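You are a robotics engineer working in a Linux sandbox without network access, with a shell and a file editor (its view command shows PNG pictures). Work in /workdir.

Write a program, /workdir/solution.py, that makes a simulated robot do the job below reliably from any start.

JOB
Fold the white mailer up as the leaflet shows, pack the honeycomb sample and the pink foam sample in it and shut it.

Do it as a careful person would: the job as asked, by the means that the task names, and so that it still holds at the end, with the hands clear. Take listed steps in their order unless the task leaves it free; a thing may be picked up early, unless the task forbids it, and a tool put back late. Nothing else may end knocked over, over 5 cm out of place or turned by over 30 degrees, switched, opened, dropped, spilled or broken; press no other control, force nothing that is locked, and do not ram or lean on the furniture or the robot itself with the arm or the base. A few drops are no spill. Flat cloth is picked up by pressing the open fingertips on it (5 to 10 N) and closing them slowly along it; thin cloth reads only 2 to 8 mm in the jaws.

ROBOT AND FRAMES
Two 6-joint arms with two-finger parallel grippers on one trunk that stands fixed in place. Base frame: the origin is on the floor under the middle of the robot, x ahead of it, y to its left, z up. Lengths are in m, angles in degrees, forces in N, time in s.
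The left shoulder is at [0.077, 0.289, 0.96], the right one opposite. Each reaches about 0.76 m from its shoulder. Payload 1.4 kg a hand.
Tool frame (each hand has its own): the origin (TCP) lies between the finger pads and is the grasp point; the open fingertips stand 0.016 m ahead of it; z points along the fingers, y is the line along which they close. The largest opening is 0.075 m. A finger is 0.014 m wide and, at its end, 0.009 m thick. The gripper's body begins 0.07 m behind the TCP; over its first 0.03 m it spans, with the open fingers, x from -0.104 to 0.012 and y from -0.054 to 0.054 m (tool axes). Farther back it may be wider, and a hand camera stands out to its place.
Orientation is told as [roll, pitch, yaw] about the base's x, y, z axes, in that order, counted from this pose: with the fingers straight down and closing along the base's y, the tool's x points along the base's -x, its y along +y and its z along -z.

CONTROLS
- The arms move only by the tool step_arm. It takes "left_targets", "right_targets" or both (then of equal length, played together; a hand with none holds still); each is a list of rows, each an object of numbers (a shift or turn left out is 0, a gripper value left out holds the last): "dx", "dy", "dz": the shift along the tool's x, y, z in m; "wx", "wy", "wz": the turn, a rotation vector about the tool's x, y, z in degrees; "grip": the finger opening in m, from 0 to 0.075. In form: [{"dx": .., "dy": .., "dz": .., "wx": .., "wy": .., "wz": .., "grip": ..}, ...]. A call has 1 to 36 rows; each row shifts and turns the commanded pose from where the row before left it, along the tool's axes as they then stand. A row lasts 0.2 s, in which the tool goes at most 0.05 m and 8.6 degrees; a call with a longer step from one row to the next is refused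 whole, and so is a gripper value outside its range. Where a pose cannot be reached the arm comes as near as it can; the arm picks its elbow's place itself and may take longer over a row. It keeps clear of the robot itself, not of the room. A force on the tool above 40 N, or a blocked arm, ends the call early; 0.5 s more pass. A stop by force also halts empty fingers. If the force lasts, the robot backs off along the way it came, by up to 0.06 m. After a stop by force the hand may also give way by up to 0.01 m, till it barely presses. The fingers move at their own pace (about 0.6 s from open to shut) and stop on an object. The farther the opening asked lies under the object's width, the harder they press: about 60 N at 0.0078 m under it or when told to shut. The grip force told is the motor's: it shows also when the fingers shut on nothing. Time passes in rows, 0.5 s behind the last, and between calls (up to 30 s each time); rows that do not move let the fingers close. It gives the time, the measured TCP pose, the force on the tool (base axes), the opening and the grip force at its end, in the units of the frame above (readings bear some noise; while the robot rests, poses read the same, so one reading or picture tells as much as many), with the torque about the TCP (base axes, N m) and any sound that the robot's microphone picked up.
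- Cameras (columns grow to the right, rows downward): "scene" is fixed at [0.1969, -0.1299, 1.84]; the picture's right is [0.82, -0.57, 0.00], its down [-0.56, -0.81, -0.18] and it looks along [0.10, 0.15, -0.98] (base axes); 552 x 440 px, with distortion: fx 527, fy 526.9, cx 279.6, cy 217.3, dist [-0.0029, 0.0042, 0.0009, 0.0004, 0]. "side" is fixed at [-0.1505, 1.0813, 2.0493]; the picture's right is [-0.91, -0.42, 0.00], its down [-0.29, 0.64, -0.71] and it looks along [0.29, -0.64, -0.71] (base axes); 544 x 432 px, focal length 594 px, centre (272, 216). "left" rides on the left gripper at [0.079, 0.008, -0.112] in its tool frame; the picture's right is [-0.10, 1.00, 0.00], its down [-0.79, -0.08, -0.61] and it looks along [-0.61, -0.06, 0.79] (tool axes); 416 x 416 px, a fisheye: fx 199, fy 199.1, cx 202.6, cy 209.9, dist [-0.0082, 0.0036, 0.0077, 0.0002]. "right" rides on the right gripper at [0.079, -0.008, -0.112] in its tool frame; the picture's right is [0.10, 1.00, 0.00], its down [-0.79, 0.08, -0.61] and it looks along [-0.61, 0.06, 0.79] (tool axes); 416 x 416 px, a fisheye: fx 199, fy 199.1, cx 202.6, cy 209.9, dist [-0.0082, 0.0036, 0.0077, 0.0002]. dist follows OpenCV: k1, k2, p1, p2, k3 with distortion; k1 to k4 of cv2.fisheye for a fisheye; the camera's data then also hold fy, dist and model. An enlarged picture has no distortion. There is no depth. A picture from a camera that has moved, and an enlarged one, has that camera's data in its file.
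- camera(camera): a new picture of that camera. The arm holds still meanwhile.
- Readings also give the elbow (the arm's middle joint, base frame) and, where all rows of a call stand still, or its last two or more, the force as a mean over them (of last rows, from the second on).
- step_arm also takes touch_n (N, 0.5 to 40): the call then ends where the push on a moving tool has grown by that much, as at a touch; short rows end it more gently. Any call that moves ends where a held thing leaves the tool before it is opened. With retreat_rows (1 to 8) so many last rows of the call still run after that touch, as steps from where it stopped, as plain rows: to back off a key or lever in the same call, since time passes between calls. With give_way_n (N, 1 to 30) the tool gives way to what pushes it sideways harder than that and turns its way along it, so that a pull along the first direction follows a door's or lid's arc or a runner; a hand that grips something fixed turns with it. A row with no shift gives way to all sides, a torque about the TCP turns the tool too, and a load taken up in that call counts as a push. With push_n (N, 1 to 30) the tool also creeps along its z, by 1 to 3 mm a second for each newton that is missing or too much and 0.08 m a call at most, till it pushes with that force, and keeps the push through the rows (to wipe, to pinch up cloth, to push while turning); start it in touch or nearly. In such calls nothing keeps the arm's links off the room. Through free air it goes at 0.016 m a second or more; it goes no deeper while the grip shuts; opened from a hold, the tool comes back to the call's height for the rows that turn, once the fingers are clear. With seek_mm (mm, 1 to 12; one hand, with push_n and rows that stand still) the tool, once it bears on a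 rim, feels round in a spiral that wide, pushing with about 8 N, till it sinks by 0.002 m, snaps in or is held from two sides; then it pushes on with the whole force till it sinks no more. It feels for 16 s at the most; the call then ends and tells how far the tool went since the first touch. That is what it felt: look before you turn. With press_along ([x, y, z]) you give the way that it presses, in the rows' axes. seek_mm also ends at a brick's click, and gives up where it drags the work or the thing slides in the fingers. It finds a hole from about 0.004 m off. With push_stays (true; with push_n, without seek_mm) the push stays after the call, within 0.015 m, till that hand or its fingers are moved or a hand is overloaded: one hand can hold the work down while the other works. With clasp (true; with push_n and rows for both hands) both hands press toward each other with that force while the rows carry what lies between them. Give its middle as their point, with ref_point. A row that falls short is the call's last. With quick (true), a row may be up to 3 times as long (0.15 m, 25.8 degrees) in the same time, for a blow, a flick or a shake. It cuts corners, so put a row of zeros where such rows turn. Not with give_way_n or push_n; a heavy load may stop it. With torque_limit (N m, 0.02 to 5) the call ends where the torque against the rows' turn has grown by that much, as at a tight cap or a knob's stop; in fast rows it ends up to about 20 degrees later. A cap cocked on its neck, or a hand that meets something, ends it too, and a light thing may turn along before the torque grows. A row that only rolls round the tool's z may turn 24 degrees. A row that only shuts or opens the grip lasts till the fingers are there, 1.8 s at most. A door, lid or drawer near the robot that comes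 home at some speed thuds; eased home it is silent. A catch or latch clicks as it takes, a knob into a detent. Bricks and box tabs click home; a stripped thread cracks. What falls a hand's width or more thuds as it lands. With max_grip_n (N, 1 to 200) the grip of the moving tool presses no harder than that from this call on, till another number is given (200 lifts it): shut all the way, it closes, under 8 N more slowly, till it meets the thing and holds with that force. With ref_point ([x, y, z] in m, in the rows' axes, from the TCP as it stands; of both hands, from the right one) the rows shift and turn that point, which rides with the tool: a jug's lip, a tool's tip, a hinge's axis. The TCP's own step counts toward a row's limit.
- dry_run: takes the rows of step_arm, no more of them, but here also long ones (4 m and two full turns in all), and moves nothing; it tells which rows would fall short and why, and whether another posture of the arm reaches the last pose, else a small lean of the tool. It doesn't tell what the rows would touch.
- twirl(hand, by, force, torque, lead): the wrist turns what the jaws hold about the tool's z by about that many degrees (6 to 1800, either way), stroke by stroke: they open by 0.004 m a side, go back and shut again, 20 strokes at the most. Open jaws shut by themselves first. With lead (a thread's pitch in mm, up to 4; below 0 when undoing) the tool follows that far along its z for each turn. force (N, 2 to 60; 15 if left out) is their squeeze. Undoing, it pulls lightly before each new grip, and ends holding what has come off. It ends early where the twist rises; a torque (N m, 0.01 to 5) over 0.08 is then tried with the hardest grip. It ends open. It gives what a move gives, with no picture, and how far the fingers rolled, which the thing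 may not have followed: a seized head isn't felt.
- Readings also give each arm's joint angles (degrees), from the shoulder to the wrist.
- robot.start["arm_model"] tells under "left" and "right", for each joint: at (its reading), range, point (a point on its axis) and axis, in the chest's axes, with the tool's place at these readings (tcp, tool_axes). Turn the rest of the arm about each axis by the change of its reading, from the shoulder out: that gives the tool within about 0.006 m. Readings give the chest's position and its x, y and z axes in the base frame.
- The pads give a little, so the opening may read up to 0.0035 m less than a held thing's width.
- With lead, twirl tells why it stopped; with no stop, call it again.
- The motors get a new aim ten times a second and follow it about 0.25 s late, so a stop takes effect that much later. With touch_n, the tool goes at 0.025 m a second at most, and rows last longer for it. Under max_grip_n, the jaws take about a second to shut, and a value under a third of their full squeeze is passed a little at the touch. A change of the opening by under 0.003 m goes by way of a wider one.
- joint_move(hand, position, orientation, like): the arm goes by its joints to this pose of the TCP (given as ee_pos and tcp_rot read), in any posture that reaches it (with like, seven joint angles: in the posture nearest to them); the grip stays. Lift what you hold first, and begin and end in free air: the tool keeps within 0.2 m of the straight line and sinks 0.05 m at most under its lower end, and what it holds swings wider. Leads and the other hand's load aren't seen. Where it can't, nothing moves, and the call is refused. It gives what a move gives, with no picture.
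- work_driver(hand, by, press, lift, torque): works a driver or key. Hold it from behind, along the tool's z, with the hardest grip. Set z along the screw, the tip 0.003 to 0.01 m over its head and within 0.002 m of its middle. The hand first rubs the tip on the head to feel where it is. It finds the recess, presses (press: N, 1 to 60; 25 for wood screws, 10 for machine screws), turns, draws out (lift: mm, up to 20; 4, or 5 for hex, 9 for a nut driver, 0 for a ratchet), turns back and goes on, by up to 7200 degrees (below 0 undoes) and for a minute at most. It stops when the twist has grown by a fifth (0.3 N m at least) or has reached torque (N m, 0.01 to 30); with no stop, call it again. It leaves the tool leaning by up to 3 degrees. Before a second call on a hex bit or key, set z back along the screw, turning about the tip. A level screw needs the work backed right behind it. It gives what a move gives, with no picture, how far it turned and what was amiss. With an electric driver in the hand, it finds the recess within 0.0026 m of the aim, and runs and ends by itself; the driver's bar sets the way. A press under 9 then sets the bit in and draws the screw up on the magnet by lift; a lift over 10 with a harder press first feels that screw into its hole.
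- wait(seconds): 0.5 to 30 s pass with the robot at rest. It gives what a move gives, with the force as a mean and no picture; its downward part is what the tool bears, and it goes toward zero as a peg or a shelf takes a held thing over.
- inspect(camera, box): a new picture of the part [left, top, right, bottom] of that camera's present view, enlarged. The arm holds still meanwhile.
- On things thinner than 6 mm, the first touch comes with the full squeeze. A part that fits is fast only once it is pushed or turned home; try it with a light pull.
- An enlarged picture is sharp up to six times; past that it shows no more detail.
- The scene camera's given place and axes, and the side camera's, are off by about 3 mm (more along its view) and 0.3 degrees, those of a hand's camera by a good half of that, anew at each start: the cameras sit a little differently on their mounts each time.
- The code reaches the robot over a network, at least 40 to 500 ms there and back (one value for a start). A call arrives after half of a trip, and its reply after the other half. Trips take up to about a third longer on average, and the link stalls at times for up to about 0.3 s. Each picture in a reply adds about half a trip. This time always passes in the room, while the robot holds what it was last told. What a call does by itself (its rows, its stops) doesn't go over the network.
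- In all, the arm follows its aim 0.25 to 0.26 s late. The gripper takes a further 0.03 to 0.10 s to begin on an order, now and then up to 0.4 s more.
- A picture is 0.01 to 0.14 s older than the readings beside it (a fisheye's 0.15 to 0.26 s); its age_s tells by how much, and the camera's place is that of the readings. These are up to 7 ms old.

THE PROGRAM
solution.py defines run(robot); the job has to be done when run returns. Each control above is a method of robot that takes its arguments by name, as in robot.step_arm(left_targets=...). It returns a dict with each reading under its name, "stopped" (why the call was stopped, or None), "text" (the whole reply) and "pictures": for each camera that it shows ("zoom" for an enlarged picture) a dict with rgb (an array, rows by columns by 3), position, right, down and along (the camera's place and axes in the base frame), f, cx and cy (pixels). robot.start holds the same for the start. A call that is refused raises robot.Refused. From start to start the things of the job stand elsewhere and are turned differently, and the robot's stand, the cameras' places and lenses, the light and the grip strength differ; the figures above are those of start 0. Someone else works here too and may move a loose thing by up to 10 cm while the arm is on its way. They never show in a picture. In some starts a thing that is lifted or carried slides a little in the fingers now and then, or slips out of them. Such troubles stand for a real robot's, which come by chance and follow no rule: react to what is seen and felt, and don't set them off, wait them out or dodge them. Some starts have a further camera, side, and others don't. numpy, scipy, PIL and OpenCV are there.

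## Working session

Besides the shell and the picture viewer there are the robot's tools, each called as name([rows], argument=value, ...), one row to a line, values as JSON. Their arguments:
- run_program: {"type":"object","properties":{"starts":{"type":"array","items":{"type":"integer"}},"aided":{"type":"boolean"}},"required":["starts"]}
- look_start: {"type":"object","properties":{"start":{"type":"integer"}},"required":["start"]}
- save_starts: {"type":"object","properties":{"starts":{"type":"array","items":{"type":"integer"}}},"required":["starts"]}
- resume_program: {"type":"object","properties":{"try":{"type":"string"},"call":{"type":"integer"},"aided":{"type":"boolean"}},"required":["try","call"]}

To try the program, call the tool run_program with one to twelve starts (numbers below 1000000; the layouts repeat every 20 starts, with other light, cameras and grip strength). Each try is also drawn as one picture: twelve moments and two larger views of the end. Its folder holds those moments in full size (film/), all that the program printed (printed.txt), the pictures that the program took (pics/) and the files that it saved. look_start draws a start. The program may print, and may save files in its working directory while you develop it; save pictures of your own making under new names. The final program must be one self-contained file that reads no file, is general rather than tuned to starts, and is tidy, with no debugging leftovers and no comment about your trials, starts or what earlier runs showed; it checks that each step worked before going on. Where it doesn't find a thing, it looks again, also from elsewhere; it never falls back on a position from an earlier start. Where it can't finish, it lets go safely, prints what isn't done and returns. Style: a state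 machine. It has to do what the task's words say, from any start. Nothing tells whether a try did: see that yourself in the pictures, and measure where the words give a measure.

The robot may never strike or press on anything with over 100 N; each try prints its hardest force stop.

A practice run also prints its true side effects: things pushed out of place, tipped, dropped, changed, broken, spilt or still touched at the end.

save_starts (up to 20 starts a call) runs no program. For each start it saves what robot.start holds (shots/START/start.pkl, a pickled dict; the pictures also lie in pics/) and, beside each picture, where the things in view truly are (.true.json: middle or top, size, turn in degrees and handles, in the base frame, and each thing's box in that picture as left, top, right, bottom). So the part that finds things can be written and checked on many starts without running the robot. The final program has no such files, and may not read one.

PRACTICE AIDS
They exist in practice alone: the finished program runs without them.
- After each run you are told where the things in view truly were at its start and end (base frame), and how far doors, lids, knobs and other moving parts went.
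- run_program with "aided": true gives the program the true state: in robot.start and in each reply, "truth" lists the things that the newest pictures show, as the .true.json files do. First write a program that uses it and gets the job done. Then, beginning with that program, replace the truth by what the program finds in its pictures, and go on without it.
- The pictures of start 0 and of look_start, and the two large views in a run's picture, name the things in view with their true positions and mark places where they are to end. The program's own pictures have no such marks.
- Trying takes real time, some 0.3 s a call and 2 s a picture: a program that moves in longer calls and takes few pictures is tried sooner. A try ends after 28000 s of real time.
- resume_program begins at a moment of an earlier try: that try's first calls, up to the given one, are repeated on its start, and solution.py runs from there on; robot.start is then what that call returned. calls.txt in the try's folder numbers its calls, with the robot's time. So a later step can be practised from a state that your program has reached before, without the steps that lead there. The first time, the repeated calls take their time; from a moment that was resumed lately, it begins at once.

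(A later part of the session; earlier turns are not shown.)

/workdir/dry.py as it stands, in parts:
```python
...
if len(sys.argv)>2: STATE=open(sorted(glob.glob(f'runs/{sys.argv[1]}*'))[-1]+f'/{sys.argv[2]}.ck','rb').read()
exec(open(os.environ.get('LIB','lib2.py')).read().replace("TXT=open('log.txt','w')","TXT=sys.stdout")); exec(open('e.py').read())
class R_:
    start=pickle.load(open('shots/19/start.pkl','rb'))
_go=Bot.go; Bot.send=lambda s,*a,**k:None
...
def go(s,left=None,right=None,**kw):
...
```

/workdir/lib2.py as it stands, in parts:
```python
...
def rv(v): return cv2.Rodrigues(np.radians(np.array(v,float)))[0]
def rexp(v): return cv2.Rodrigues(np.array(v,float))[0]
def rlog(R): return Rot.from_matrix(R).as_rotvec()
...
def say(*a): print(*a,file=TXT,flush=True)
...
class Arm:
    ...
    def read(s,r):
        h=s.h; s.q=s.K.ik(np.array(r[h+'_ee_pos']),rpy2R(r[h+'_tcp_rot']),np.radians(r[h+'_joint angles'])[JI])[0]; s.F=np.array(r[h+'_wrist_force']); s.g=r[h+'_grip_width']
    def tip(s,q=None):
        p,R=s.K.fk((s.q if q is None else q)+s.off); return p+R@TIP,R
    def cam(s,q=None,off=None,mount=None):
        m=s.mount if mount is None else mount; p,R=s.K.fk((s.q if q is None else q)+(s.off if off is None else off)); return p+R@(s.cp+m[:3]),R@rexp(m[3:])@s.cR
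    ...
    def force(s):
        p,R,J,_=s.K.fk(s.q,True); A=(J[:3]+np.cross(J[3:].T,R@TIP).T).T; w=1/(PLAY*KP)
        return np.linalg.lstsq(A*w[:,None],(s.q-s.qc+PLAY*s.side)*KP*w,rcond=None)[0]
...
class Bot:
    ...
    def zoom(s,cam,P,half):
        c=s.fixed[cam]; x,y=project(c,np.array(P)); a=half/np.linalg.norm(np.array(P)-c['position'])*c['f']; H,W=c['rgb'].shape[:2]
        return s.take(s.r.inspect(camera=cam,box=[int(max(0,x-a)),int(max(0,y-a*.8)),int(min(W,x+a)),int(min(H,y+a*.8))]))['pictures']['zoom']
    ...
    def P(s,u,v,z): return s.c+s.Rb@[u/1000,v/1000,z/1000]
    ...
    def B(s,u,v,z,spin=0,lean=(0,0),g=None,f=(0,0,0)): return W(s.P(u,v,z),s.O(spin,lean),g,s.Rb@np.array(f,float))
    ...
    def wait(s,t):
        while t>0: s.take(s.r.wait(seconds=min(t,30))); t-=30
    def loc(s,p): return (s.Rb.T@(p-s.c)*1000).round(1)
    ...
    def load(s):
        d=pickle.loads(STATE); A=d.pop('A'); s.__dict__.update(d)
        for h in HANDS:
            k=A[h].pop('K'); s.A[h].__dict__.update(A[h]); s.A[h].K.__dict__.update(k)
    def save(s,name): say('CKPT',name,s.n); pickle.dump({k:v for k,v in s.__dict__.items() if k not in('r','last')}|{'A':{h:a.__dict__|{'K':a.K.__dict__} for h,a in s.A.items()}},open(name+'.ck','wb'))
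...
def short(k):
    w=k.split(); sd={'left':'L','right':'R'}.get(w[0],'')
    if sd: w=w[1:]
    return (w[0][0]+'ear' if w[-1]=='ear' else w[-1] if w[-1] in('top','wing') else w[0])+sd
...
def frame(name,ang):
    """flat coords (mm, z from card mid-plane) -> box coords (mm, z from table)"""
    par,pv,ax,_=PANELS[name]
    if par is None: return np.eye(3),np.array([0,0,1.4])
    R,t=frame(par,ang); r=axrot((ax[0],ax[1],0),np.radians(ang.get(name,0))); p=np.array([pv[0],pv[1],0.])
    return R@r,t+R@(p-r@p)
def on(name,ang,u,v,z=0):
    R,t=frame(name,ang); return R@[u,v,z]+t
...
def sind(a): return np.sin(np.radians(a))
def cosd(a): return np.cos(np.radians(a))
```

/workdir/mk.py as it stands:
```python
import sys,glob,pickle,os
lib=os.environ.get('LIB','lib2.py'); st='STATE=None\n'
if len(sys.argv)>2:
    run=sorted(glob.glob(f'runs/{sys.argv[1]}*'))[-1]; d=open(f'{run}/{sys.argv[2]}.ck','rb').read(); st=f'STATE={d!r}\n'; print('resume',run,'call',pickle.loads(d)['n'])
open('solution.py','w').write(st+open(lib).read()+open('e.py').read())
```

```bash
cd /workdir; cat top.py | head -30; python3 - <<'E'
import json,glob
for s in range(20):
    T={}
    for f in glob.glob(f'shots/{s}/pics/*.true.json'):
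        d=json.load(open(f))
        for t in (d if isinstance(d,list) else d.get('things',d)): T[t['name']]=t
    m=T['white mailer']; o=[(k[:5],T[k]['centre'][:2],T[k]['yaw']) for k in T if 'sample' in k]
    print(s,m['centre'][:2],m['yaw'],o,[k for k in T if 'mailer' not in k and 'sample' not in k])
E
ls v
```

```text
import json,pickle,glob,numpy as np,cv2,sys
STATE=None
exec(open('lib1.py').read().replace("TXT=open('log.txt','w')",""))
tiles=[]
for i in range(20):
    T={}
    for f in glob.glob(f'shots/{i}/pics/*.true.json'):
        for t in json.load(open(f))['things']: T[t['name']]=t
    d=pickle.load(open(f'shots/{i}/start.pkl','rb'))
    s=.004; xs=np.arange(.9,.0,-s); ys=np.arange(.75,-.55,-s); X,Y=np.meshgrid(xs,ys,indexing='ij'); P=np.stack([X,Y,X*0+.74],-1)
    ims=[]
    for k in('side','scene'):
        c=d['pictures'][k]; xy=project(c,P); ims.append(samp(c['rgb'],xy))
    im=np.where((ims[1].max(-1)>75)[...,None],ims[1],ims[0]).copy()
    px=lambda p:np.stack([(.75-p[...,1])/s,(.9-p[...,0])/s],-1).round().astype(np.int32)
    m=T['white mailer']; cv2.polylines(im,[px(OUT@rv([0,0,m['yaw']])[:2,:2].T+m['centre'][:2])],True,(0,0,255),1)
    for n,t in T.items():
        if not n.startswith('white'):
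            cv2.polylines(im,[px(np.array([[1,1],[1,-1],[-1,-1],[-1,1]])*np.array(t['size'][:2])/2@rv([0,0,t['yaw']])[:2,:2].T+t['centre'][:2])],True,(255,0,0),1)
            if 'sample' not in n: print(i,n,t['centre'],t['size'])
    for y in(0,): cv2.line(im,tuple(map(int,px(np.array([0.,y])))),tuple(map(int,px(np.array([.9,y])))),(255,255,0),1)
    cv2.line(im,tuple(map(int,px(np.array([.4,.75])))),tuple(map(int,px(np.array([.4,-.55])))),(255,255,0),1)
    cv2.putText(im,str(i),(4,14),0,.5,(255,255,0),1); tiles.append(im)
cv2.imwrite('v/a.png',np.vstack([np.hstack(tiles[r*5:r*5+5]) for r in range(4)])[...,::-1])
0 [0.282, 0.13] -78.0 [('honey', [0.477, -0.117], -173.0), ('pink ', [0.349, -0.198], -133.0)] []
1 [0.375, 0.073] -99.0 [('honey', [0.36, -0.284], 16.0), ('pink ', [0.5, -0.159], -178.0)] []
2 [0.472, 0.02] -71.0 [('honey', [0.426, -0.273], -38.0), ('pink ', [0.578, -0.295], -157.0)] []
3 [0.307, 0.084] -82.0 [('honey', [0.266, -0.246], 96.0), ('pink ', [0.395, -0.238], -124.0)] []
4 [0.45, 0.091] -93.0 [('honey', [0.439, -0.214], 53.0), ('pink ', [0.571, -0.188], -37.0)] []
5 [0.246, 0.066] -101.0 [('honey', [0.328, -0.19], 29.0), ('pink ', [0.491, -0.204], 88.0)] []
6 [0.373, 0.12] -64.0 [('honey', [0.34, -0.236], -135.0), ('pink ', [0.511, -0.169], -63.0)] []
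7 [0.259, 0.119] -90.0 [('honey', [0.289, -0.193], -43.0), ('pink ', [0.453, -0.149], 153.0)] []
8 [0.336, 0.141] -88.0 [('honey', [0.268, -0.16], -103.0), ('pink ', [0.372, -0.289], 164.0)] []
9 [0.285, 0.219] -82.0 [('honey', [0.294, -0.115], 53.0), ('pink ', [0.484, 0.035], 161.0)] ['glue pot', 'rubber stamp']
10 [0.341, 0.286] -58.0 [('honey', [0.454, -0.172], 14.0), ('pink ', [0.319, -0.073], -7.0)] []
11 [0.275, 0.092] -108.0 [('honey', [0.278, -0.309], -87.0), ('pink ', [0.494, -0.243], 66.0)] []
12 [0.37, 0.199] -115.0 [('honey', [0.368, -0.232], -121.0), ('pink ', [0.492, -0.073], -169.0)] []
13 [0.28, 0.195] -65.0 [('honey', [0.282, -0.213], -83.0), ('pink ', [0.462, -0.171], 97.0)] []
14 [0.425, 0.027] -117.0 [('honey', [0.448, -0.252], 76.0), ('pink ', [0.561, -0.263], 45.0)] []
15 [0.373, 0.06] -62.0 [('honey', [0.566, -0.186], 129.0), ('pink ', [0.445, -0.225], 125.0)] []
16 [0.399, 0.235] -107.0 [('honey', [0.455, -0.013], 161.0), ('pink ', [0.483, -0.175], 93.0)] []
17 [0.334, 0.203] -83.0 [('honey', [0.384, -0.205], -142.0), ('pink ', [0.404, -0.075], 30.0)] ['glue pot']
18 [0.456, 0.037] -74.0 [('honey', [0.381, -0.276], -162.0), ('pink ', [0.539, -0.329], -54.0)] []
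19 [0.319, 0.122] -91.0 [('honey', [0.42, -0.144], 72.0), ('pink ', [0.605, -0.082], 38.0)] []
a.png
all.png
blank.png
left.png
scene.png
side.png
```

```bash
cd /workdir; cat > e.py <<'E'
def run(robot):
    b=Bot(robot); B=b.B; X=b.X
    def st(tag): 
        a=b.A['left']; say(tag,b.loc(a.tip()[0]),(b.Rb.T@a.force()).round(1),{short(k):t['now'] for k,t in b.T.items() if abs(t.get('now',0))>.4},b.T['white mailer']['centre'],b.T['white mailer']['yaw'])
    def ear(v,th,pre,gap=0,dz=0,lean=0):
        r=48+gap; return B(-95-r*cosd(th)-3.5-th/30,v,r*sind(th)-th/12*(th>0),0,(lean,0),0,(pre*cosd(th),0,-pre*sind(th)*.5+dz))
    for v in(-76,76):
        b.ang={}; b.go(left=[B(-160,-100,60,g=0),B(-153,v,60)]); b.go(left=[B(-153,v,8),ear(v,0,0,6,-1.5)],v=.008); st('down')
        b.go(left=[ear(v,0,2.5,0,-1.5)],v=.003); st('slide'); b.go(left=[ear(v,0,1.5,0,-.5)]); st('pre')
        for th in(8,16,24,32,40,50,60): b.go(left=[ear(v,th-4,1.5),ear(v,th,1.5)]); st(th)
        b.go(left=[ear(v,60,0,30),B(-180,v,70)]); st('off')
    b.save('ears')
    v=-90; L=lambda u,z,f=(0,0,0):B(u,v,z,0,(55,0),0,f)
    b.go(left=[L(-170,40),L(-155,12),L(-150,4)],v=.01); st('low')
    for u in(-135,-120,-105,-95,-85,-75): b.go(left=[L(u,4,(.5,0,0))],v=.005); st(u)
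    def arc(th):
        A={'front':th}; p=on('front',A,-75,-51.5-np.interp(th,[0,90,140],[40,45,50]),-8); return B(*p,0,(np.interp(th,[20,100],[55,0]),0),0,frame('front',A)[0][:,2]*(5+.4*th)*.06)
    for th in range(20,141,15): b.ang={'front':th}; b.go(left=[arc(th-10 if th>20 else 17),arc(th-5 if th>20 else 18),arc(th)]); st(th)
    b.zoom('side',b.P(0,0,30),.25); b.wait(30); st('held')
    b.go(left=[arc(t) for t in range(130,69,-10)]+[B(-75,-90,90)]); st('rest'); b.save('front')
E
python3 dry.py 017 ready | cut -c1-220; python3 mk.py 017 ready
```

```text
8 {'l': '126..132 36..37 90..90 10..10'} r.f/table=0@0 r.f/base=0@0 
8 {'l': '129..129 23..25 90..90 10..10'} r.f/table=0@0 r.f/base=0@0 l.f/table=0@1 l.f/fearL=0@1 
down [-152.5  -76.    -0. ] [-0.   0.   1.5] {} [0.391, 0.112, 0.741] -88.0
9 {'l': '129..129 23..23 90..90 12..12'} l.f/table=0@0 l.f/fearL=0@0 r.f/table=0@0 r.f/base=0@0 
slide [-146.5  -76.    -0. ] [-2.5 -0.   1.5] {} [0.391, 0.112, 0.741] -88.0
9 {'l': '129..129 23..23 90..90 12..12'} l.f/table=0@0 l.f/fearL=0@0 r.f/table=0@0 r.f/base=0@0 
pre [-146.5  -76.    -0. ] [-1.5  0.   0.5] {} [0.391, 0.112, 0.741] -88.0
10 {'l': '129..129 24..25 90..90 12..12'} l.f/fearL=0@0 r.f/table=0@0 r.f/base=0@0 
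8 [-146.3  -76.     6. ] [-1.5 -0.   0.1] {} [0.391, 0.112, 0.741] -88.0
10 {'l': '129..129 25..26 90..90 12..12'} r.f/table=0@0 r.f/base=0@0 
16 [-145.2  -76.    11.9] [-1.4  0.   0.2] {} [0.391, 0.112, 0.741] -88.0
10 {'l': '128..128 27..27 90..90 12..12'} r.f/table=0@0 r.f/base=0@0 
24 [-143.2  -76.    17.5] [-1.4 -0.   0.3] {} [0.391, 0.112, 0.741] -88.0
10 {'l': '128..128 28..29 90..90 13..13'} r.f/table=0@0 r.f/base=0@0 
32 [-140.3  -76.    22.8] [-1.3 -0.   0.4] {} [0.391, 0.112, 0.741] -88.0
10 {'l': '127..128 29..30 90..90 13..14'} r.f/table=0@0 r.f/base=0@0 
40 [-136.6  -76.    27.5] [-1.1  0.   0.5] {} [0.391, 0.112, 0.741] -88.0
10 {'l': '127..127 31..31 90..90 14..15'} r.f/table=0@0 r.f/base=0@0 
50 [-131.   -76.    32.6] [-1.  -0.   0.6] {} [0.391, 0.112, 0.741] -88.0
10 {'l': '126..126 32..32 90..90 15..16'} r.f/table=0@0 r.f/base=0@0 
60 [-124.5  -76.    36.6] [-0.7 -0.   0.6] {} [0.391, 0.112, 0.741] -88.0
11 {'l': '125..125 38..39 90..90 5..13'} r.f/table=0@0 r.f/base=0@0 
off [-180.  -76.   70.] [0. 0. 0.] {} [0.391, 0.112, 0.741] -88.0
8 {'l': '80..132 36..54 90..90 7..10'} r.f/table=0@0 r.f/base=0@0 
8 {'l': '83..83 45..46 90..90 7..7'} r.f/table=0@0 r.f/base=0@0 l.f/table=0@1 l.f/bearL=0@1 
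down [-152.5   76.    -0. ] [ 0.  -0.   1.5] {} [0.391, 0.112, 0.741] -88.0
9 {'l': '83..83 45..45 90..90 8..8'} l.f/table=0@0 l.f/bearL=0@0 r.f/table=0@0 r.f/base=0@0 
slide [-146.5   76.    -0. ] [-2.5 -0.   1.5] {} [0.391, 0.112, 0.741] -88.0
9 {'l': '83..83 45..45 90..90 8..8'} l.f/table=0@0 l.f/bearL=0@0 r.f/table=0@0 r.f/base=0@0 
pre [-146.5   76.    -0. ] [-1.5  0.   0.5] {} [0.391, 0.112, 0.741] -88.0
10 {'l': '83..83 45..46 90..90 8..8'} l.f/bearL=0@0 r.f/table=0@0 r.f/base=0@0 
8 [-146.3   76.     6. ] [-1.5  0.   0.1] {} [0.391, 0.112, 0.741] -88.0
10 {'l': '82..83 46..47 90..90 8..8'} r.f/table=0@0 r.f/base=0@0 
16 [-145.2   76.    11.9] [-1.4  0.   0.2] {} [0.391, 0.112, 0.741] -88.0
10 {'l': '82..82 47..48 90..90 9..9'} r.f/table=0@0 r.f/base=0@0 
24 [-143.2   76.    17.5] [-1.4  0.   0.3] {} [0.391, 0.112, 0.741] -88.0
10 {'l': '82..82 48..48 90..90 9..9'} r.f/table=0@0 r.f/base=0@0 
32 [-140.3   76.    22.8] [-1.3  0.   0.4] {} [0.391, 0.112, 0.741] -88.0
10 {'l': '81..81 49..49 90..90 9..10'} r.f/table=0@0 r.f/base=0@0 
40 [-136.6   76.    27.5] [-1.1  0.   0.5] {} [0.391, 0.112, 0.741] -88.0
10 {'l': '81..81 50..50 90..90 10..10'} r.f/table=0@0 r.f/base=0@0 
50 [-131.    76.    32.6] [-1.   0.   0.6] {} [0.391, 0.112, 0.741] -88.0
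10 {'l': '80..80 51..51 90..90 11..11'} r.f/table=0@0 r.f/base=0@0 
60 [-124.5   76.    36.6] [-0.8  0.   0.6] {} [0.391, 0.112, 0.741] -88.0
11 {'l': '79..79 55..56 90..90 4..9'} r.f/table=0@0 r.f/base=0@0 
off [-180.   76.   70.] [ 0. -0. -0.] {} [0.391, 0.112, 0.741] -88.0
14 {'l': '117..120 39..50 40..42 -36..-32'} r.f/table=0@0 r.f/base=0@0 l.f/table=-3@2 
low [-150.  -90.    4.] [0. 0. 0.] {} [0.391, 0.112, 0.741] -88.0
15 {'l': '122..122 35..35 39..39 -28..-28'} l.f/table=-3@0 l.f/fearL=0@0 r.f/table=0@0 r.f/base=0@0 
-135 [-135.  -90.    4.] [-0.5 -0.  -0. ] {} [0.391, 0.112, 0.741] -88.0
15 {'l': '124..124 30..30 38..38 -23..-23'} l.f/table=-3@0 l.f/fearL=0@0 r.f/table=0@0 r.f/base=0@0 
-120 [-120.  -90.    4.] [-0.5  0.   0. ] {} [0.391, 0.112, 0.741] -88.0
15 {'l': '127..127 25..25 37..37 -19..-19'} l.f/table=-3@0 l.f/fearL=0@0 r.f/table=0@0 r.f/base=0@0 
-105 [-105.  -90.    4.] [-0.5  0.  -0. ] {} [0.391, 0.112, 0.741] -88.0
15 {'l': '128..128 22..22 37..37 -15..-15'} l.f/table=-3@0 l.f/front=1@0 l.f/fearL=0@0 r.f/table=0@0 r.f/base=0@0 
-95 [-95. -90.   4.] [-0.5  0.   0. ] {} [0.391, 0.112, 0.741] -88.0
15 {'l': '129..129 18..18 36..36 -12..-12'} l.f/table=-3@0 l.f/front=0@0 l.f/fearL=0@0 r.f/table=0@0 r.f/base=0@0 
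-85 [-85. -90.   4.] [-0.5  0.   0. ] {} [0.391, 0.112, 0.741] -88.0
15 {'l': '131..131 15..15 36..36 -8..-8'} l.f/table=-3@0 l.f/front=0@0 l.f/fearL=2@0 r.f/table=0@0 r.f/base=0@0 
-75 [-75. -90.   4.] [-0.5  0.  -0. ] {} [0.391, 0.112, 0.741] -88.0
18 {'l': '131..131 15..15 36..36 -8..-8'} l.f/table=-2@0 l.f/front=-1@0 l.f/fearL=-1@0 r.f/table=0@0 r.f/base=0@0 
20 [-75.  -92.9   7.9] [-0.  -0.3 -0.7] {} [0.391, 0.112, 0.741] -88.0
18 {'l': '133..134 15..15 39..46 -6..-0'} l.f/front=-1@0 l.f/fearL=-1@0 r.f/table=0@0 r.f/base=0@0 
35 [-75.  -90.4  18.9] [-0.  -0.7 -0.9] {} [0.391, 0.112, 0.741] -88.0
18 {'l': '133..134 16..18 49..56 2..6'} l.f/front=-1@0 l.f/fearL=-1@0 r.f/table=0@0 r.f/base=0@0 
50 [-75.  -85.1  29. ] [-0.  -1.1 -1. ] {} [0.391, 0.112, 0.741] -88.0
18 {'l': '130..133 20..23 60..67 8..12'} l.f/front=-1@0 l.f/fearL=-1@0 r.f/table=0@0 r.f/base=0@0 
65 [-75.  -77.2  37.5] [ 0.  -1.7 -0.8] {} [0.391, 0.112, 0.741] -88.0
18 {'l': '125..128 25..29 70..77 14..17'} l.f/front=-1@0 l.f/fearL=0@0 r.f/table=0@0 r.f/base=0@0 
80 [-75.  -67.1  43.8] [ 0.  -2.2 -0.4] {} [0.391, 0.112, 0.741] -88.0
18 {'l': '118..122 32..36 81..87 19..22'} l.f/front=-1@2 r.f/table=0@0 r.f/base=0@0 
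95 [-75.  -55.5  47.4] [ 0.  -2.6  0.2] {} [0.391, 0.112, 0.741] -88.0
18 {'l': '113..115 38..39 90..90 23..23'} r.f/table=0@0 r.f/base=0@0 l.f/front=0@2 
110 [-75.  -42.9  48.3] [-0.  -2.8  1. ] {} [0.391, 0.112, 0.741] -88.0
18 {'l': '110..112 39..40 90..90 22..22'} r.f/table=0@0 r.f/base=0@0 l.f/front=1@2 
125 [-75.  -30.2  45.7] [ 0.  -2.7  1.9] {} [0.391, 0.112, 0.741] -88.0
18 {'l': '107..109 40..40 90..90 21..22'} r.f/table=0@0 r.f/base=0@0 l.f/front=2@2 
140 [-75.  -18.3  39.7] [-0.  -2.4  2.8] {} [0.391, 0.112, 0.741] -88.0
held [-75.  -18.3  39.7] [-0.  -2.4  2.8] {} [0.391, 0.112, 0.741] -88.0
20 {'l': '109..128 25..45 70..90 14..26'} r.f/table=0@0 r.f/base=0@0 
rest [-75. -90.  90.] [ 0. -0. -0.] {} [0.391, 0.112, 0.741] -88.0
resume runs/017_start19 call 52
```

resume_program(try="017_start19", call=52, aided=true)

```text
start 19: the program crashed; ended at 153 s after 25 calls; force stops 1, the hardest at 40 N; side effects: mailer is still touched; picture: runs/019_start19/film.png
truly, at the start (base frame, m): white mailer middle [0.319, 0.122, 0.741], turned -91.0 degrees; honeycomb sample middle [0.42, -0.144, 0.749], turned 72.0 degrees; white mailer inside top [0.323, 0.122, 0.743], turned -91.0 degrees; pink foam sample middle [0.605, -0.082, 0.748], turned 38.0 degrees; white mailer front wall middle [0.238, 0.123, 0.741], turned to -0.0 degrees (shut 90.0, open 0.0); white mailer back wall middle [0.4, 0.121, 0.741], turned to -0.0 degrees (shut 90.0, open 0.0); white mailer left outer wall middle [0.32, 0.25, 0.741], turned to -0.0 degrees (shut 90.0, open 0.0); white mailer left front ear middle [0.241, 0.24, 0.741], turned to -0.0 degrees (shut 90.0, open 0.0); white mailer right outer wall middle [0.318, -0.006, 0.741], turned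 to -0.0 degrees (shut 90.0, open 0.0); white mailer left back ear middle [0.4, 0.238, 0.741], turned to 0.0 degrees (shut 90.0, open 0.0); white mailer right front ear middle [0.238, 0.005, 0.741], turned to -0.0 degrees (shut 90.0, open 0.0); white mailer left wall top middle [0.321, 0.283, 0.741], turned to -0.0 degrees (shut 90.0, open 0.0); white mailer right back ear middle [0.397, 0.004, 0.741], turned to 0.0 degrees (shut 90.0, open 0.0); white mailer right wall top middle [0.317, -0.039, 0.741], turned to -0.0 degrees (shut 90.0, open 0.0); white mailer lid middle [0.48, 0.12, 0.741], turned to -0.0 degrees (shut 90.0, open 0.0); white mailer left inner wall middle [0.321, 0.315, 0.741], turned to -0.0 degrees (shut 90.0, open 0.0)
truly, at the end (base frame, m): white mailer middle [0.378, 0.113, 0.741], turned -89.0 degrees; honeycomb sample middle [0.433, -0.151, 0.749], turned 58.0 degrees; white mailer inside top [0.382, 0.113, 0.743], turned -89.0 degrees; pink foam sample middle [0.605, -0.082, 0.748], turned 38.0 degrees; white mailer back wall middle [0.46, 0.115, 0.741], turned to 0.0 degrees (shut 90.0, open 0.0); white mailer right back ear middle [0.461, -0.002, 0.742], turned to 0.0 degrees (shut 90.0, open 0.0); white mailer left front ear middle [0.296, 0.229, 0.742], turned to 0.1 degrees (shut 90.0, open 0.0); white mailer right outer wall middle [0.381, -0.015, 0.742], turned to 0.1 degrees (shut 90.0, open 0.0); white mailer right wall top middle [0.382, -0.047, 0.742], turned to 0.0 degrees (shut 90.0, open 0.0); white mailer front wall middle [0.298, 0.112, 0.742], turned to 0.1 degrees (shut 90.0, open 0.0); white mailer left wall top middle [0.375, 0.274, 0.742], turned to -0.0 degrees (shut 90.0, open 0.0); white mailer left inner wall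 middle [0.374, 0.306, 0.742], turned to -0.0 degrees (shut 90.0, open 0.0); white mailer right front ear middle [0.301, -0.006, 0.742], turned to 0.0 degrees (shut 90.0, open 0.0); white mailer lid middle [0.539, 0.117, 0.742], turned to -0.0 degrees (shut 90.0, open 0.0); white mailer left outer wall middle [0.376, 0.241, 0.742], turned to 0.1 degrees (shut 90.0, open 0.0); white mailer right lid wing middle [0.541, 0.008, 0.742], turned to 0.0 degrees (shut 90.0, open 0.0)
truly, parts that move: white mailer front wall turns from 90 (shut) to 0 (open) degrees: -0 at the start, -0 to 0.1 on the way, 0.1 at the end; white mailer back wall turns from 90 (shut) to 0 (open) degrees: -0 at the start, -0 to -0 on the way, 0 at the end; white mailer left outer wall turns from 90 (shut) to 0 (open) degrees: -0 at the start, -0 to 0.1 on the way, 0.1 at the end; white mailer left front ear turns from 90 (shut) to 0 (open) degrees: -0 at the start, -0 to 0.1 on the way, 0.1 at the end; white mailer right outer wall turns from 90 (shut) to 0 (open) degrees: -0 at the start, -0 to 0.2 on the way, 0.1 at the end; white mailer left back ear turns from 90 (shut) to 0 (open) degrees: 0 at the start, 0 to 0 on the way, 0 at the end; white mailer right front ear turns from 90 (shut) to 0 (open) degrees: -0 at the start, -0 to -0 on the way, 0 at the end; white mailer left wall top turns from 90 (shut) to 0 (open) degrees: -0 at the start, -0 to -0 on the way, -0 at the end
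Traceback (most recent call last):
  File "solution.py", line 291, in run
    b.go(left=[L(-170,40),L(-155,12),L(-150,4)],v=.01); st('low')
    ~~~~^^^^^^^^^^^^^^^^^^^^^^^^^^^^^^^^^^^^^^^^^^^^^^
  File "solution.py", line 180, in go
    s.send(poses,hold,**kw)
    ~~~~~~^^^^^^^^^^^^^^^^^
  File "solution.py", line 166, in send
    if r['stopped'] or 'out of reach' in r['text']: raise RuntimeError('stopped')
                                                    ^^^^^^^^^^^^^^^^^^^^^^^^^^^^^
RuntimeError: stopped
```

```bash
cd /workdir; cut -c1-300 runs/019*/log.txt; tail -30 runs/019*/calls.txt | head -3; cat runs/017*/calls.txt | sed -n '48,54p'
```

```text
   ! 53 ['stops so far: 1, the hardest at 40 N'] None
   ! 54 ['stops so far: 1, the hardest at 40 N'] None
down [-157.3 -120.3   32.4] [-1.2 -2.3 23.2] {} [0.379, 0.113, 0.741] -89.0
   ! 55 ['stops so far: 1, the hardest at 40 N'] None
slide [-142.9 -115.7   33.2] [-2.6 -2.1 25.1] {} [0.379, 0.113, 0.741] -89.0
   ! 56 ['stops so far: 1, the hardest at 40 N'] None
pre [-143.4 -116.1   33.2] [-1.6 -2.2 24.2] {} [0.379, 0.113, 0.741] -89.0
   ! 57 ['stops so far: 1, the hardest at 40 N'] None
8 [-143.1 -112.9   40.9] [-1.8 -1.9 25.9] {} [0.379, 0.113, 0.741] -89.0
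   ! 58 ['stops so far: 1, the hardest at 40 N'] None
16 [-142.5 -111.7   46.5] [-1.9 -1.6 27. ] {} [0.379, 0.113, 0.741] -89.0
   ! 59 ['stops so far: 1, the hardest at 40 N'] None
24 [-142.  -111.5   51.1] [-2.1 -1.5 26.8] {} [0.379, 0.113, 0.741] -89.0
   ! 60 ['stops so far: 1, the hardest at 40 N'] None
32 [-140.1 -111.3   56.4] [-2.2 -1.4 27.4] {} [0.379, 0.113, 0.741] -89.0
   ! 61 ['stops so far: 1, the hardest at 40 N'] None
40 [-136.4 -110.5   61.1] [-2.1 -1.3 27.8] {} [0.379, 0.113, 0.741] -89.0
   ! 62 ['stops so far: 1, the hardest at 40 N'] None
50 [-132.2 -110.2   65.5] [-2.2 -1.  28.4] {} [0.379, 0.113, 0.741] -89.0
   ! 63 ['stops so far: 1, the hardest at 40 N'] None
60 [-126.4 -109.8   70. ] [-2.1 -1.  28.6] {} [0.379, 0.113, 0.741] -89.0
   ! 64 ['stops so far: 1, the hardest at 40 N'] None
off [-184.4 -105.6  104.2] [-1.4 -0.  32.7] {} [0.379, 0.113, 0.741] -89.0
   ! 65 ['stops so far: 1, the hardest at 40 N'] None
   ! 66 ['stops so far: 1, the hardest at 40 N'] None
down [-151.4   29.5   11.3] [ 0.2 -5.   0.7] {} [0.379, 0.113, 0.741] -89.0
   ! 67 ['stops so far: 1, the hardest at 40 N'] None
slide [-135.    31.3   12.6] [-0.4 -5.   1.6] {} [0.379, 0.113, 0.741] -89.0
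   ! 68 ['stops so far: 1, the hardest at 40 N'] None
pre [-136.   33.   14.] [ 0.4 -4.9  2.1] {} [0.379, 0.113, 0.741] -89.0
   ! 69 ['stops so far: 1, the hardest at 40 N'] None
8 [-135.8   35.4   20.6] [ 0.3 -4.7  4. ] {} [0.379, 0.113, 0.741] -89.0
   ! 70 ['stops so far: 1, the hardest at 40 N'] None
16 [-135.6   35.8   24.1] [ 0.1 -4.6  4.3] {} [0.379, 0.113, 0.741] -89.0
   ! 71 ['stops so far: 1, the hardest at 40 N'] None
24 [-135.    34.9   26.8] [-0.  -4.7  3.8] {} [0.379, 0.113, 0.741] -89.0
   ! 72 ['stops so far: 1, the hardest at 40 N'] None
32 [-134.2   35.8   32.7] [-0.3 -4.6  4.5] {} [0.379, 0.113, 0.741] -89.0
   ! 73 ['stops so far: 1, the hardest at 40 N'] None
40 [-130.1   36.2   37. ] [-0.1 -4.6  5.2] {} [0.379, 0.113, 0.741] -89.0
   ! 74 ['stops so far: 1, the hardest at 40 N'] None
50 [-126.3   36.9   41.6] [-0.2 -4.4  5.3] {} [0.379, 0.113, 0.741] -89.0
   ! 75 ['stops so far: 1, the hardest at 40 N'] None
60 [-120.9   38.6   46.3] [-0.2 -4.2  6.6] {} [0.379, 0.113, 0.741] -89.0
   ! 76 ['stops so far: 1, the hardest at 40 N'] None
off [-181.    43.3   79.1] [-0.4 -3.8  8.9] {} [0.379, 0.113, 0.741] -89.0
CKPT ears 76
   ! 77 ["left hand out of reach, approached as far as the arm can: row 22 (row 22: the arm would meet the robot's body; short by 0.008 m and 0.0 degrees)", 'stops so far: 1, the hardest at 40 N'] None
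48 94.3 s step_arm
49 98.6 s step_arm
50 98.6 s camera
48 95.0 s step_arm
49 99.2 s step_arm
50 99.3 s camera
51 103.7 s step_arm
52 106.3 s step_arm
53 107.7 s step_arm
54 109.7 s step_arm
```

View /workdir/runs/019_start19/film.png

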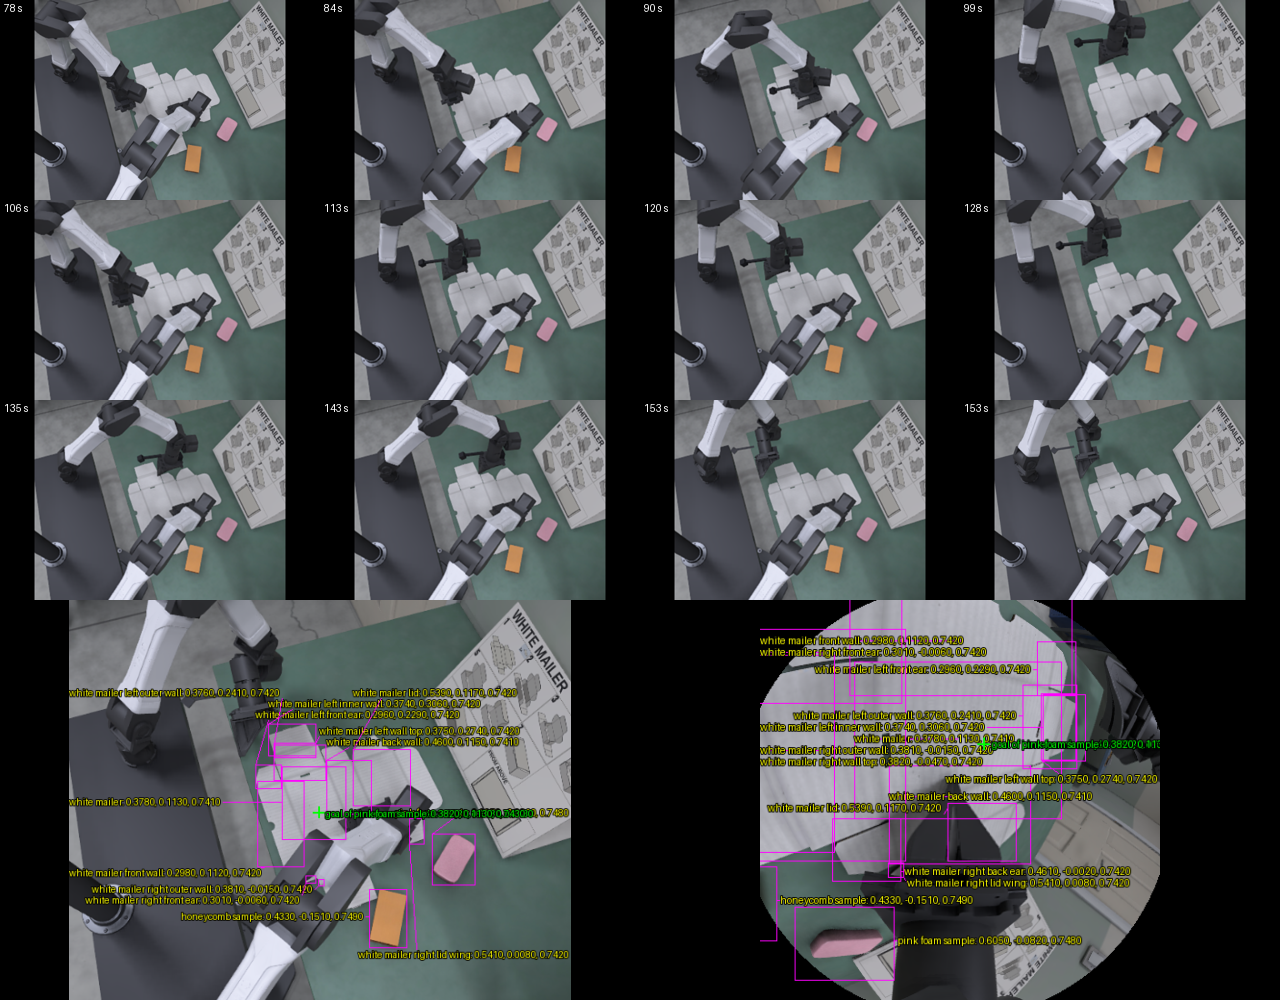

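```bash
cd /workdir; python3 top.py >/dev/null; python3 -c "
import cv2; print(cv2.imread('v/a.png').shape)"
```

```text
(900, 1625, 3)
```

View /workdir/v/a.png

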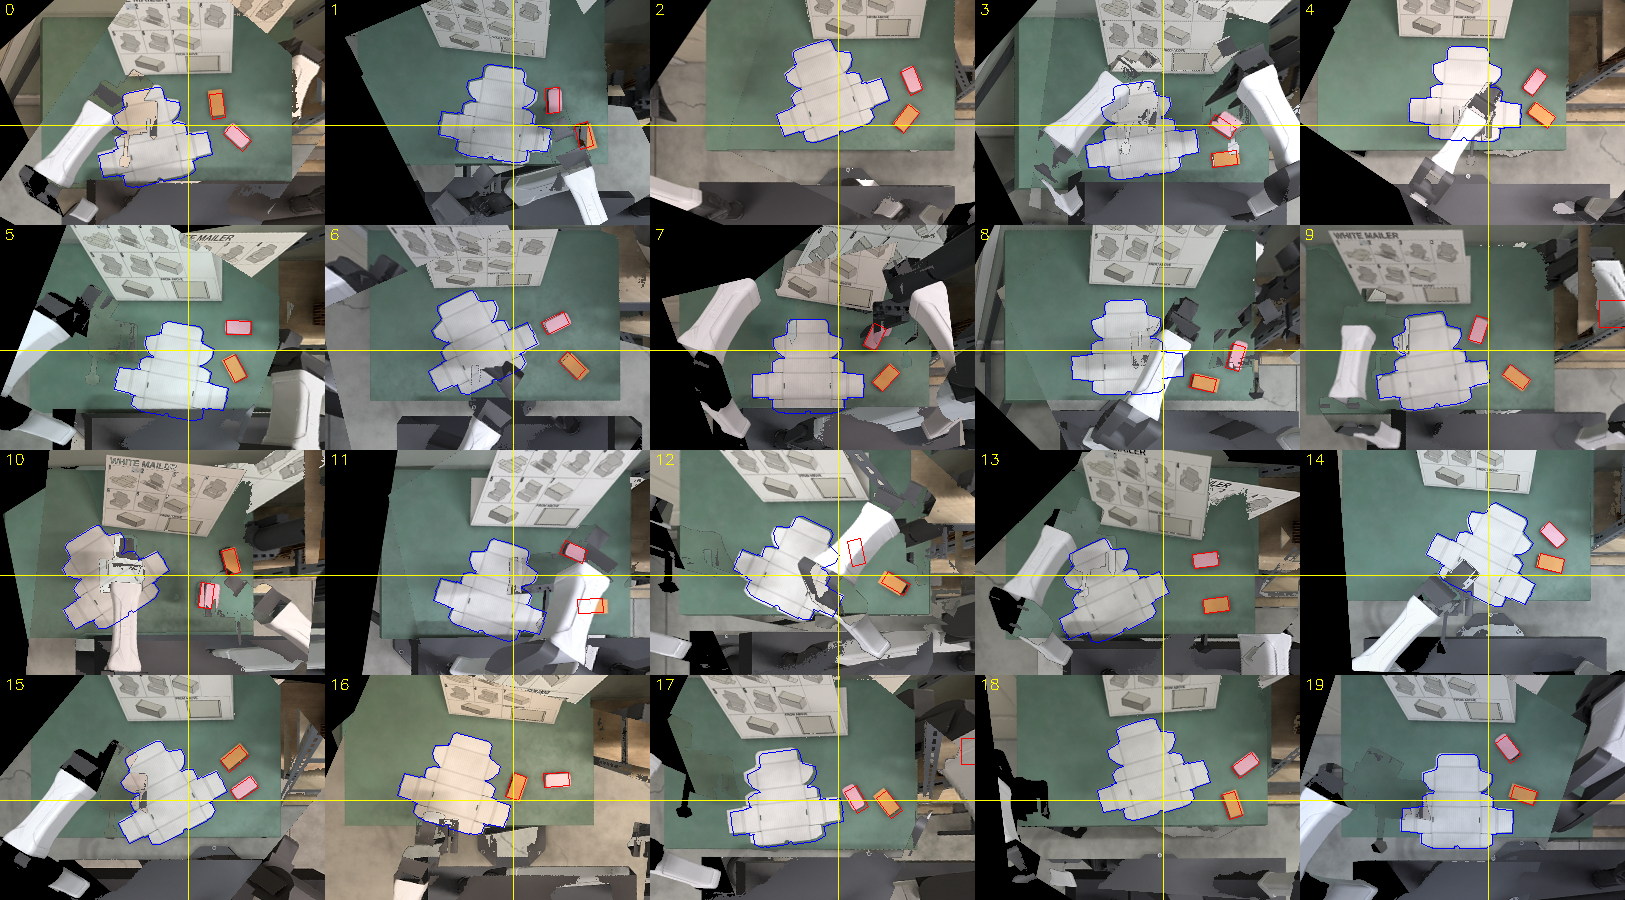

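```bash
cd /workdir; cat > t11.py <<'E'
import sys,glob,pickle
STATE=open('runs/007_start19/cal.ck','rb').read()
exec(open('lib2.py').read().replace("TXT=open('log.txt','w')","TXT=sys.stdout"))
class R_: start=pickle.load(open('shots/19/start.pkl','rb'))
b=Bot(R_()); print(b.box,len(b.obs))
def cal(b0,pb,extra=False):
    pr=np.array(([.03]*6+[.0015]*3+[.003]*3+[.004 if extra else 1e-6]*3+[.01 if extra else 1e-6]*3)*2+[pb,pb,pb*100])
    def f(x):
        Rb=rv([0,0,b0[2]+x[38]]); c=np.r_[b0[:2]+x[36:38],.74]; r=[x/pr]
        for h,q,p,R in b.obs:
            y=x[:18] if h=='left' else x[18:36]; pm,Rm=b.A[h].cam(q,y[:6],y[6:12]); E=rexp(y[15:]); o=b.A[h].K.pt[0]; pm=o+E@(pm-o)+y[12:15]; Rm=E@Rm
            r+=[(c+Rb@p-pm)/.0006,rlog(Rb@R@Rm.T)/.003]
        return np.concatenate(r)
    x=least_squares(f,np.zeros(39),loss='soft_l1',f_scale=2).x; r=f(x)[39:].reshape(-1,6)
    print(pb,extra,'box',x[36:]*[1e3,1e3,1],'rms mm',(r[:,:3]*.6).std(0).round(2),'deg',(r[:,3:]*.172).std(0).round(2))
    for y in(x[:18],x[18:36]): print('   ',np.degrees(y[:6]).round(1),(y[6:9]*1e3).round(1),np.degrees(y[9:12]).round(2),(y[12:15]*1e3).round(1),np.degrees(y[15:]).round(2))
for pb in(.01,.0005):
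    for ex in(False,True): cal(np.array([.319,.122,-90.7]),pb,ex)
E
python3 t11.py
```

```text
[  0.311    0.1184 -91.6116] 10
0.01 False box [-7.9926 -3.6166 -0.9029] rms mm [0.67 0.32 0.95] deg [0.08 0.12 0.09]
    [ 0.6 -0.4  0.7  0.5 -0.5 -1.8] [-2.1  0.9 -0.3] [-0.13  0.   -0.01] [-0.  0. -0.] [ 0. -0. -0.]
    [-1.   0.1  0.5  3.3  0.6  1.1] [ 1.5  1.7 -3.3] [-0.07  0.04 -0.03] [ 0. -0. -0.] [-0. -0. -0.]
0.01 True box [-8.338  -3.0847 -0.7436] rms mm [0.43 0.28 0.55] deg [0.06 0.1  0.05]
    [ 0.5 -0.3  0.4  1.  -0.7 -1.5] [-2.5  0.8 -0.7] [-0.16  0.05 -0.01] [-1.   1.3 -3.1] [ 0.19 -0.39 -0.06]
    [-0.7 -0.1  0.6  3.5 -0.1  1.4] [ 1.   1.8 -3.8] [-0.05  0.04 -0.03] [ 2.3 -0.8 -2.8] [-0.42 -0.63 -0.07]
0.0005 False box [-3.9281 -0.2993 -0.0421] rms mm [0.76 1.16 0.95] deg [0.09 0.16 0.1 ]
    [-0.3 -0.2  0.4  0.7 -0.5 -1.8] [-2.2  0.9  0.3] [-0.14  0.01 -0.01] [ 0.  0. -0.] [ 0. -0.  0.]
    [-1.1  1.5 -2.   4.4  0.6  0.2] [ 1.5  2.1 -2.8] [-0.27  0.12 -0.05] [0. 0. 0.] [-0. -0. -0.]
0.0005 True box [-0.1719 -0.0108 -0.0058] rms mm [0.45 0.3  0.56] deg [0.05 0.1  0.06]
    [-0.1 -0.2  0.2  1.  -0.7 -1.5] [-2.6  0.8 -0.5] [-0.16  0.05 -0.01] [ 4.3  1.4 -2.9] [ 0.21 -0.41  0.02]
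    [-0.1  0.   0.4  3.5 -0.   1.3] [ 1.   1.8 -3.9] [-0.07  0.05 -0.03] [15.  -0.7 -2.5] [-0.4  -0.61 -0.01]
```

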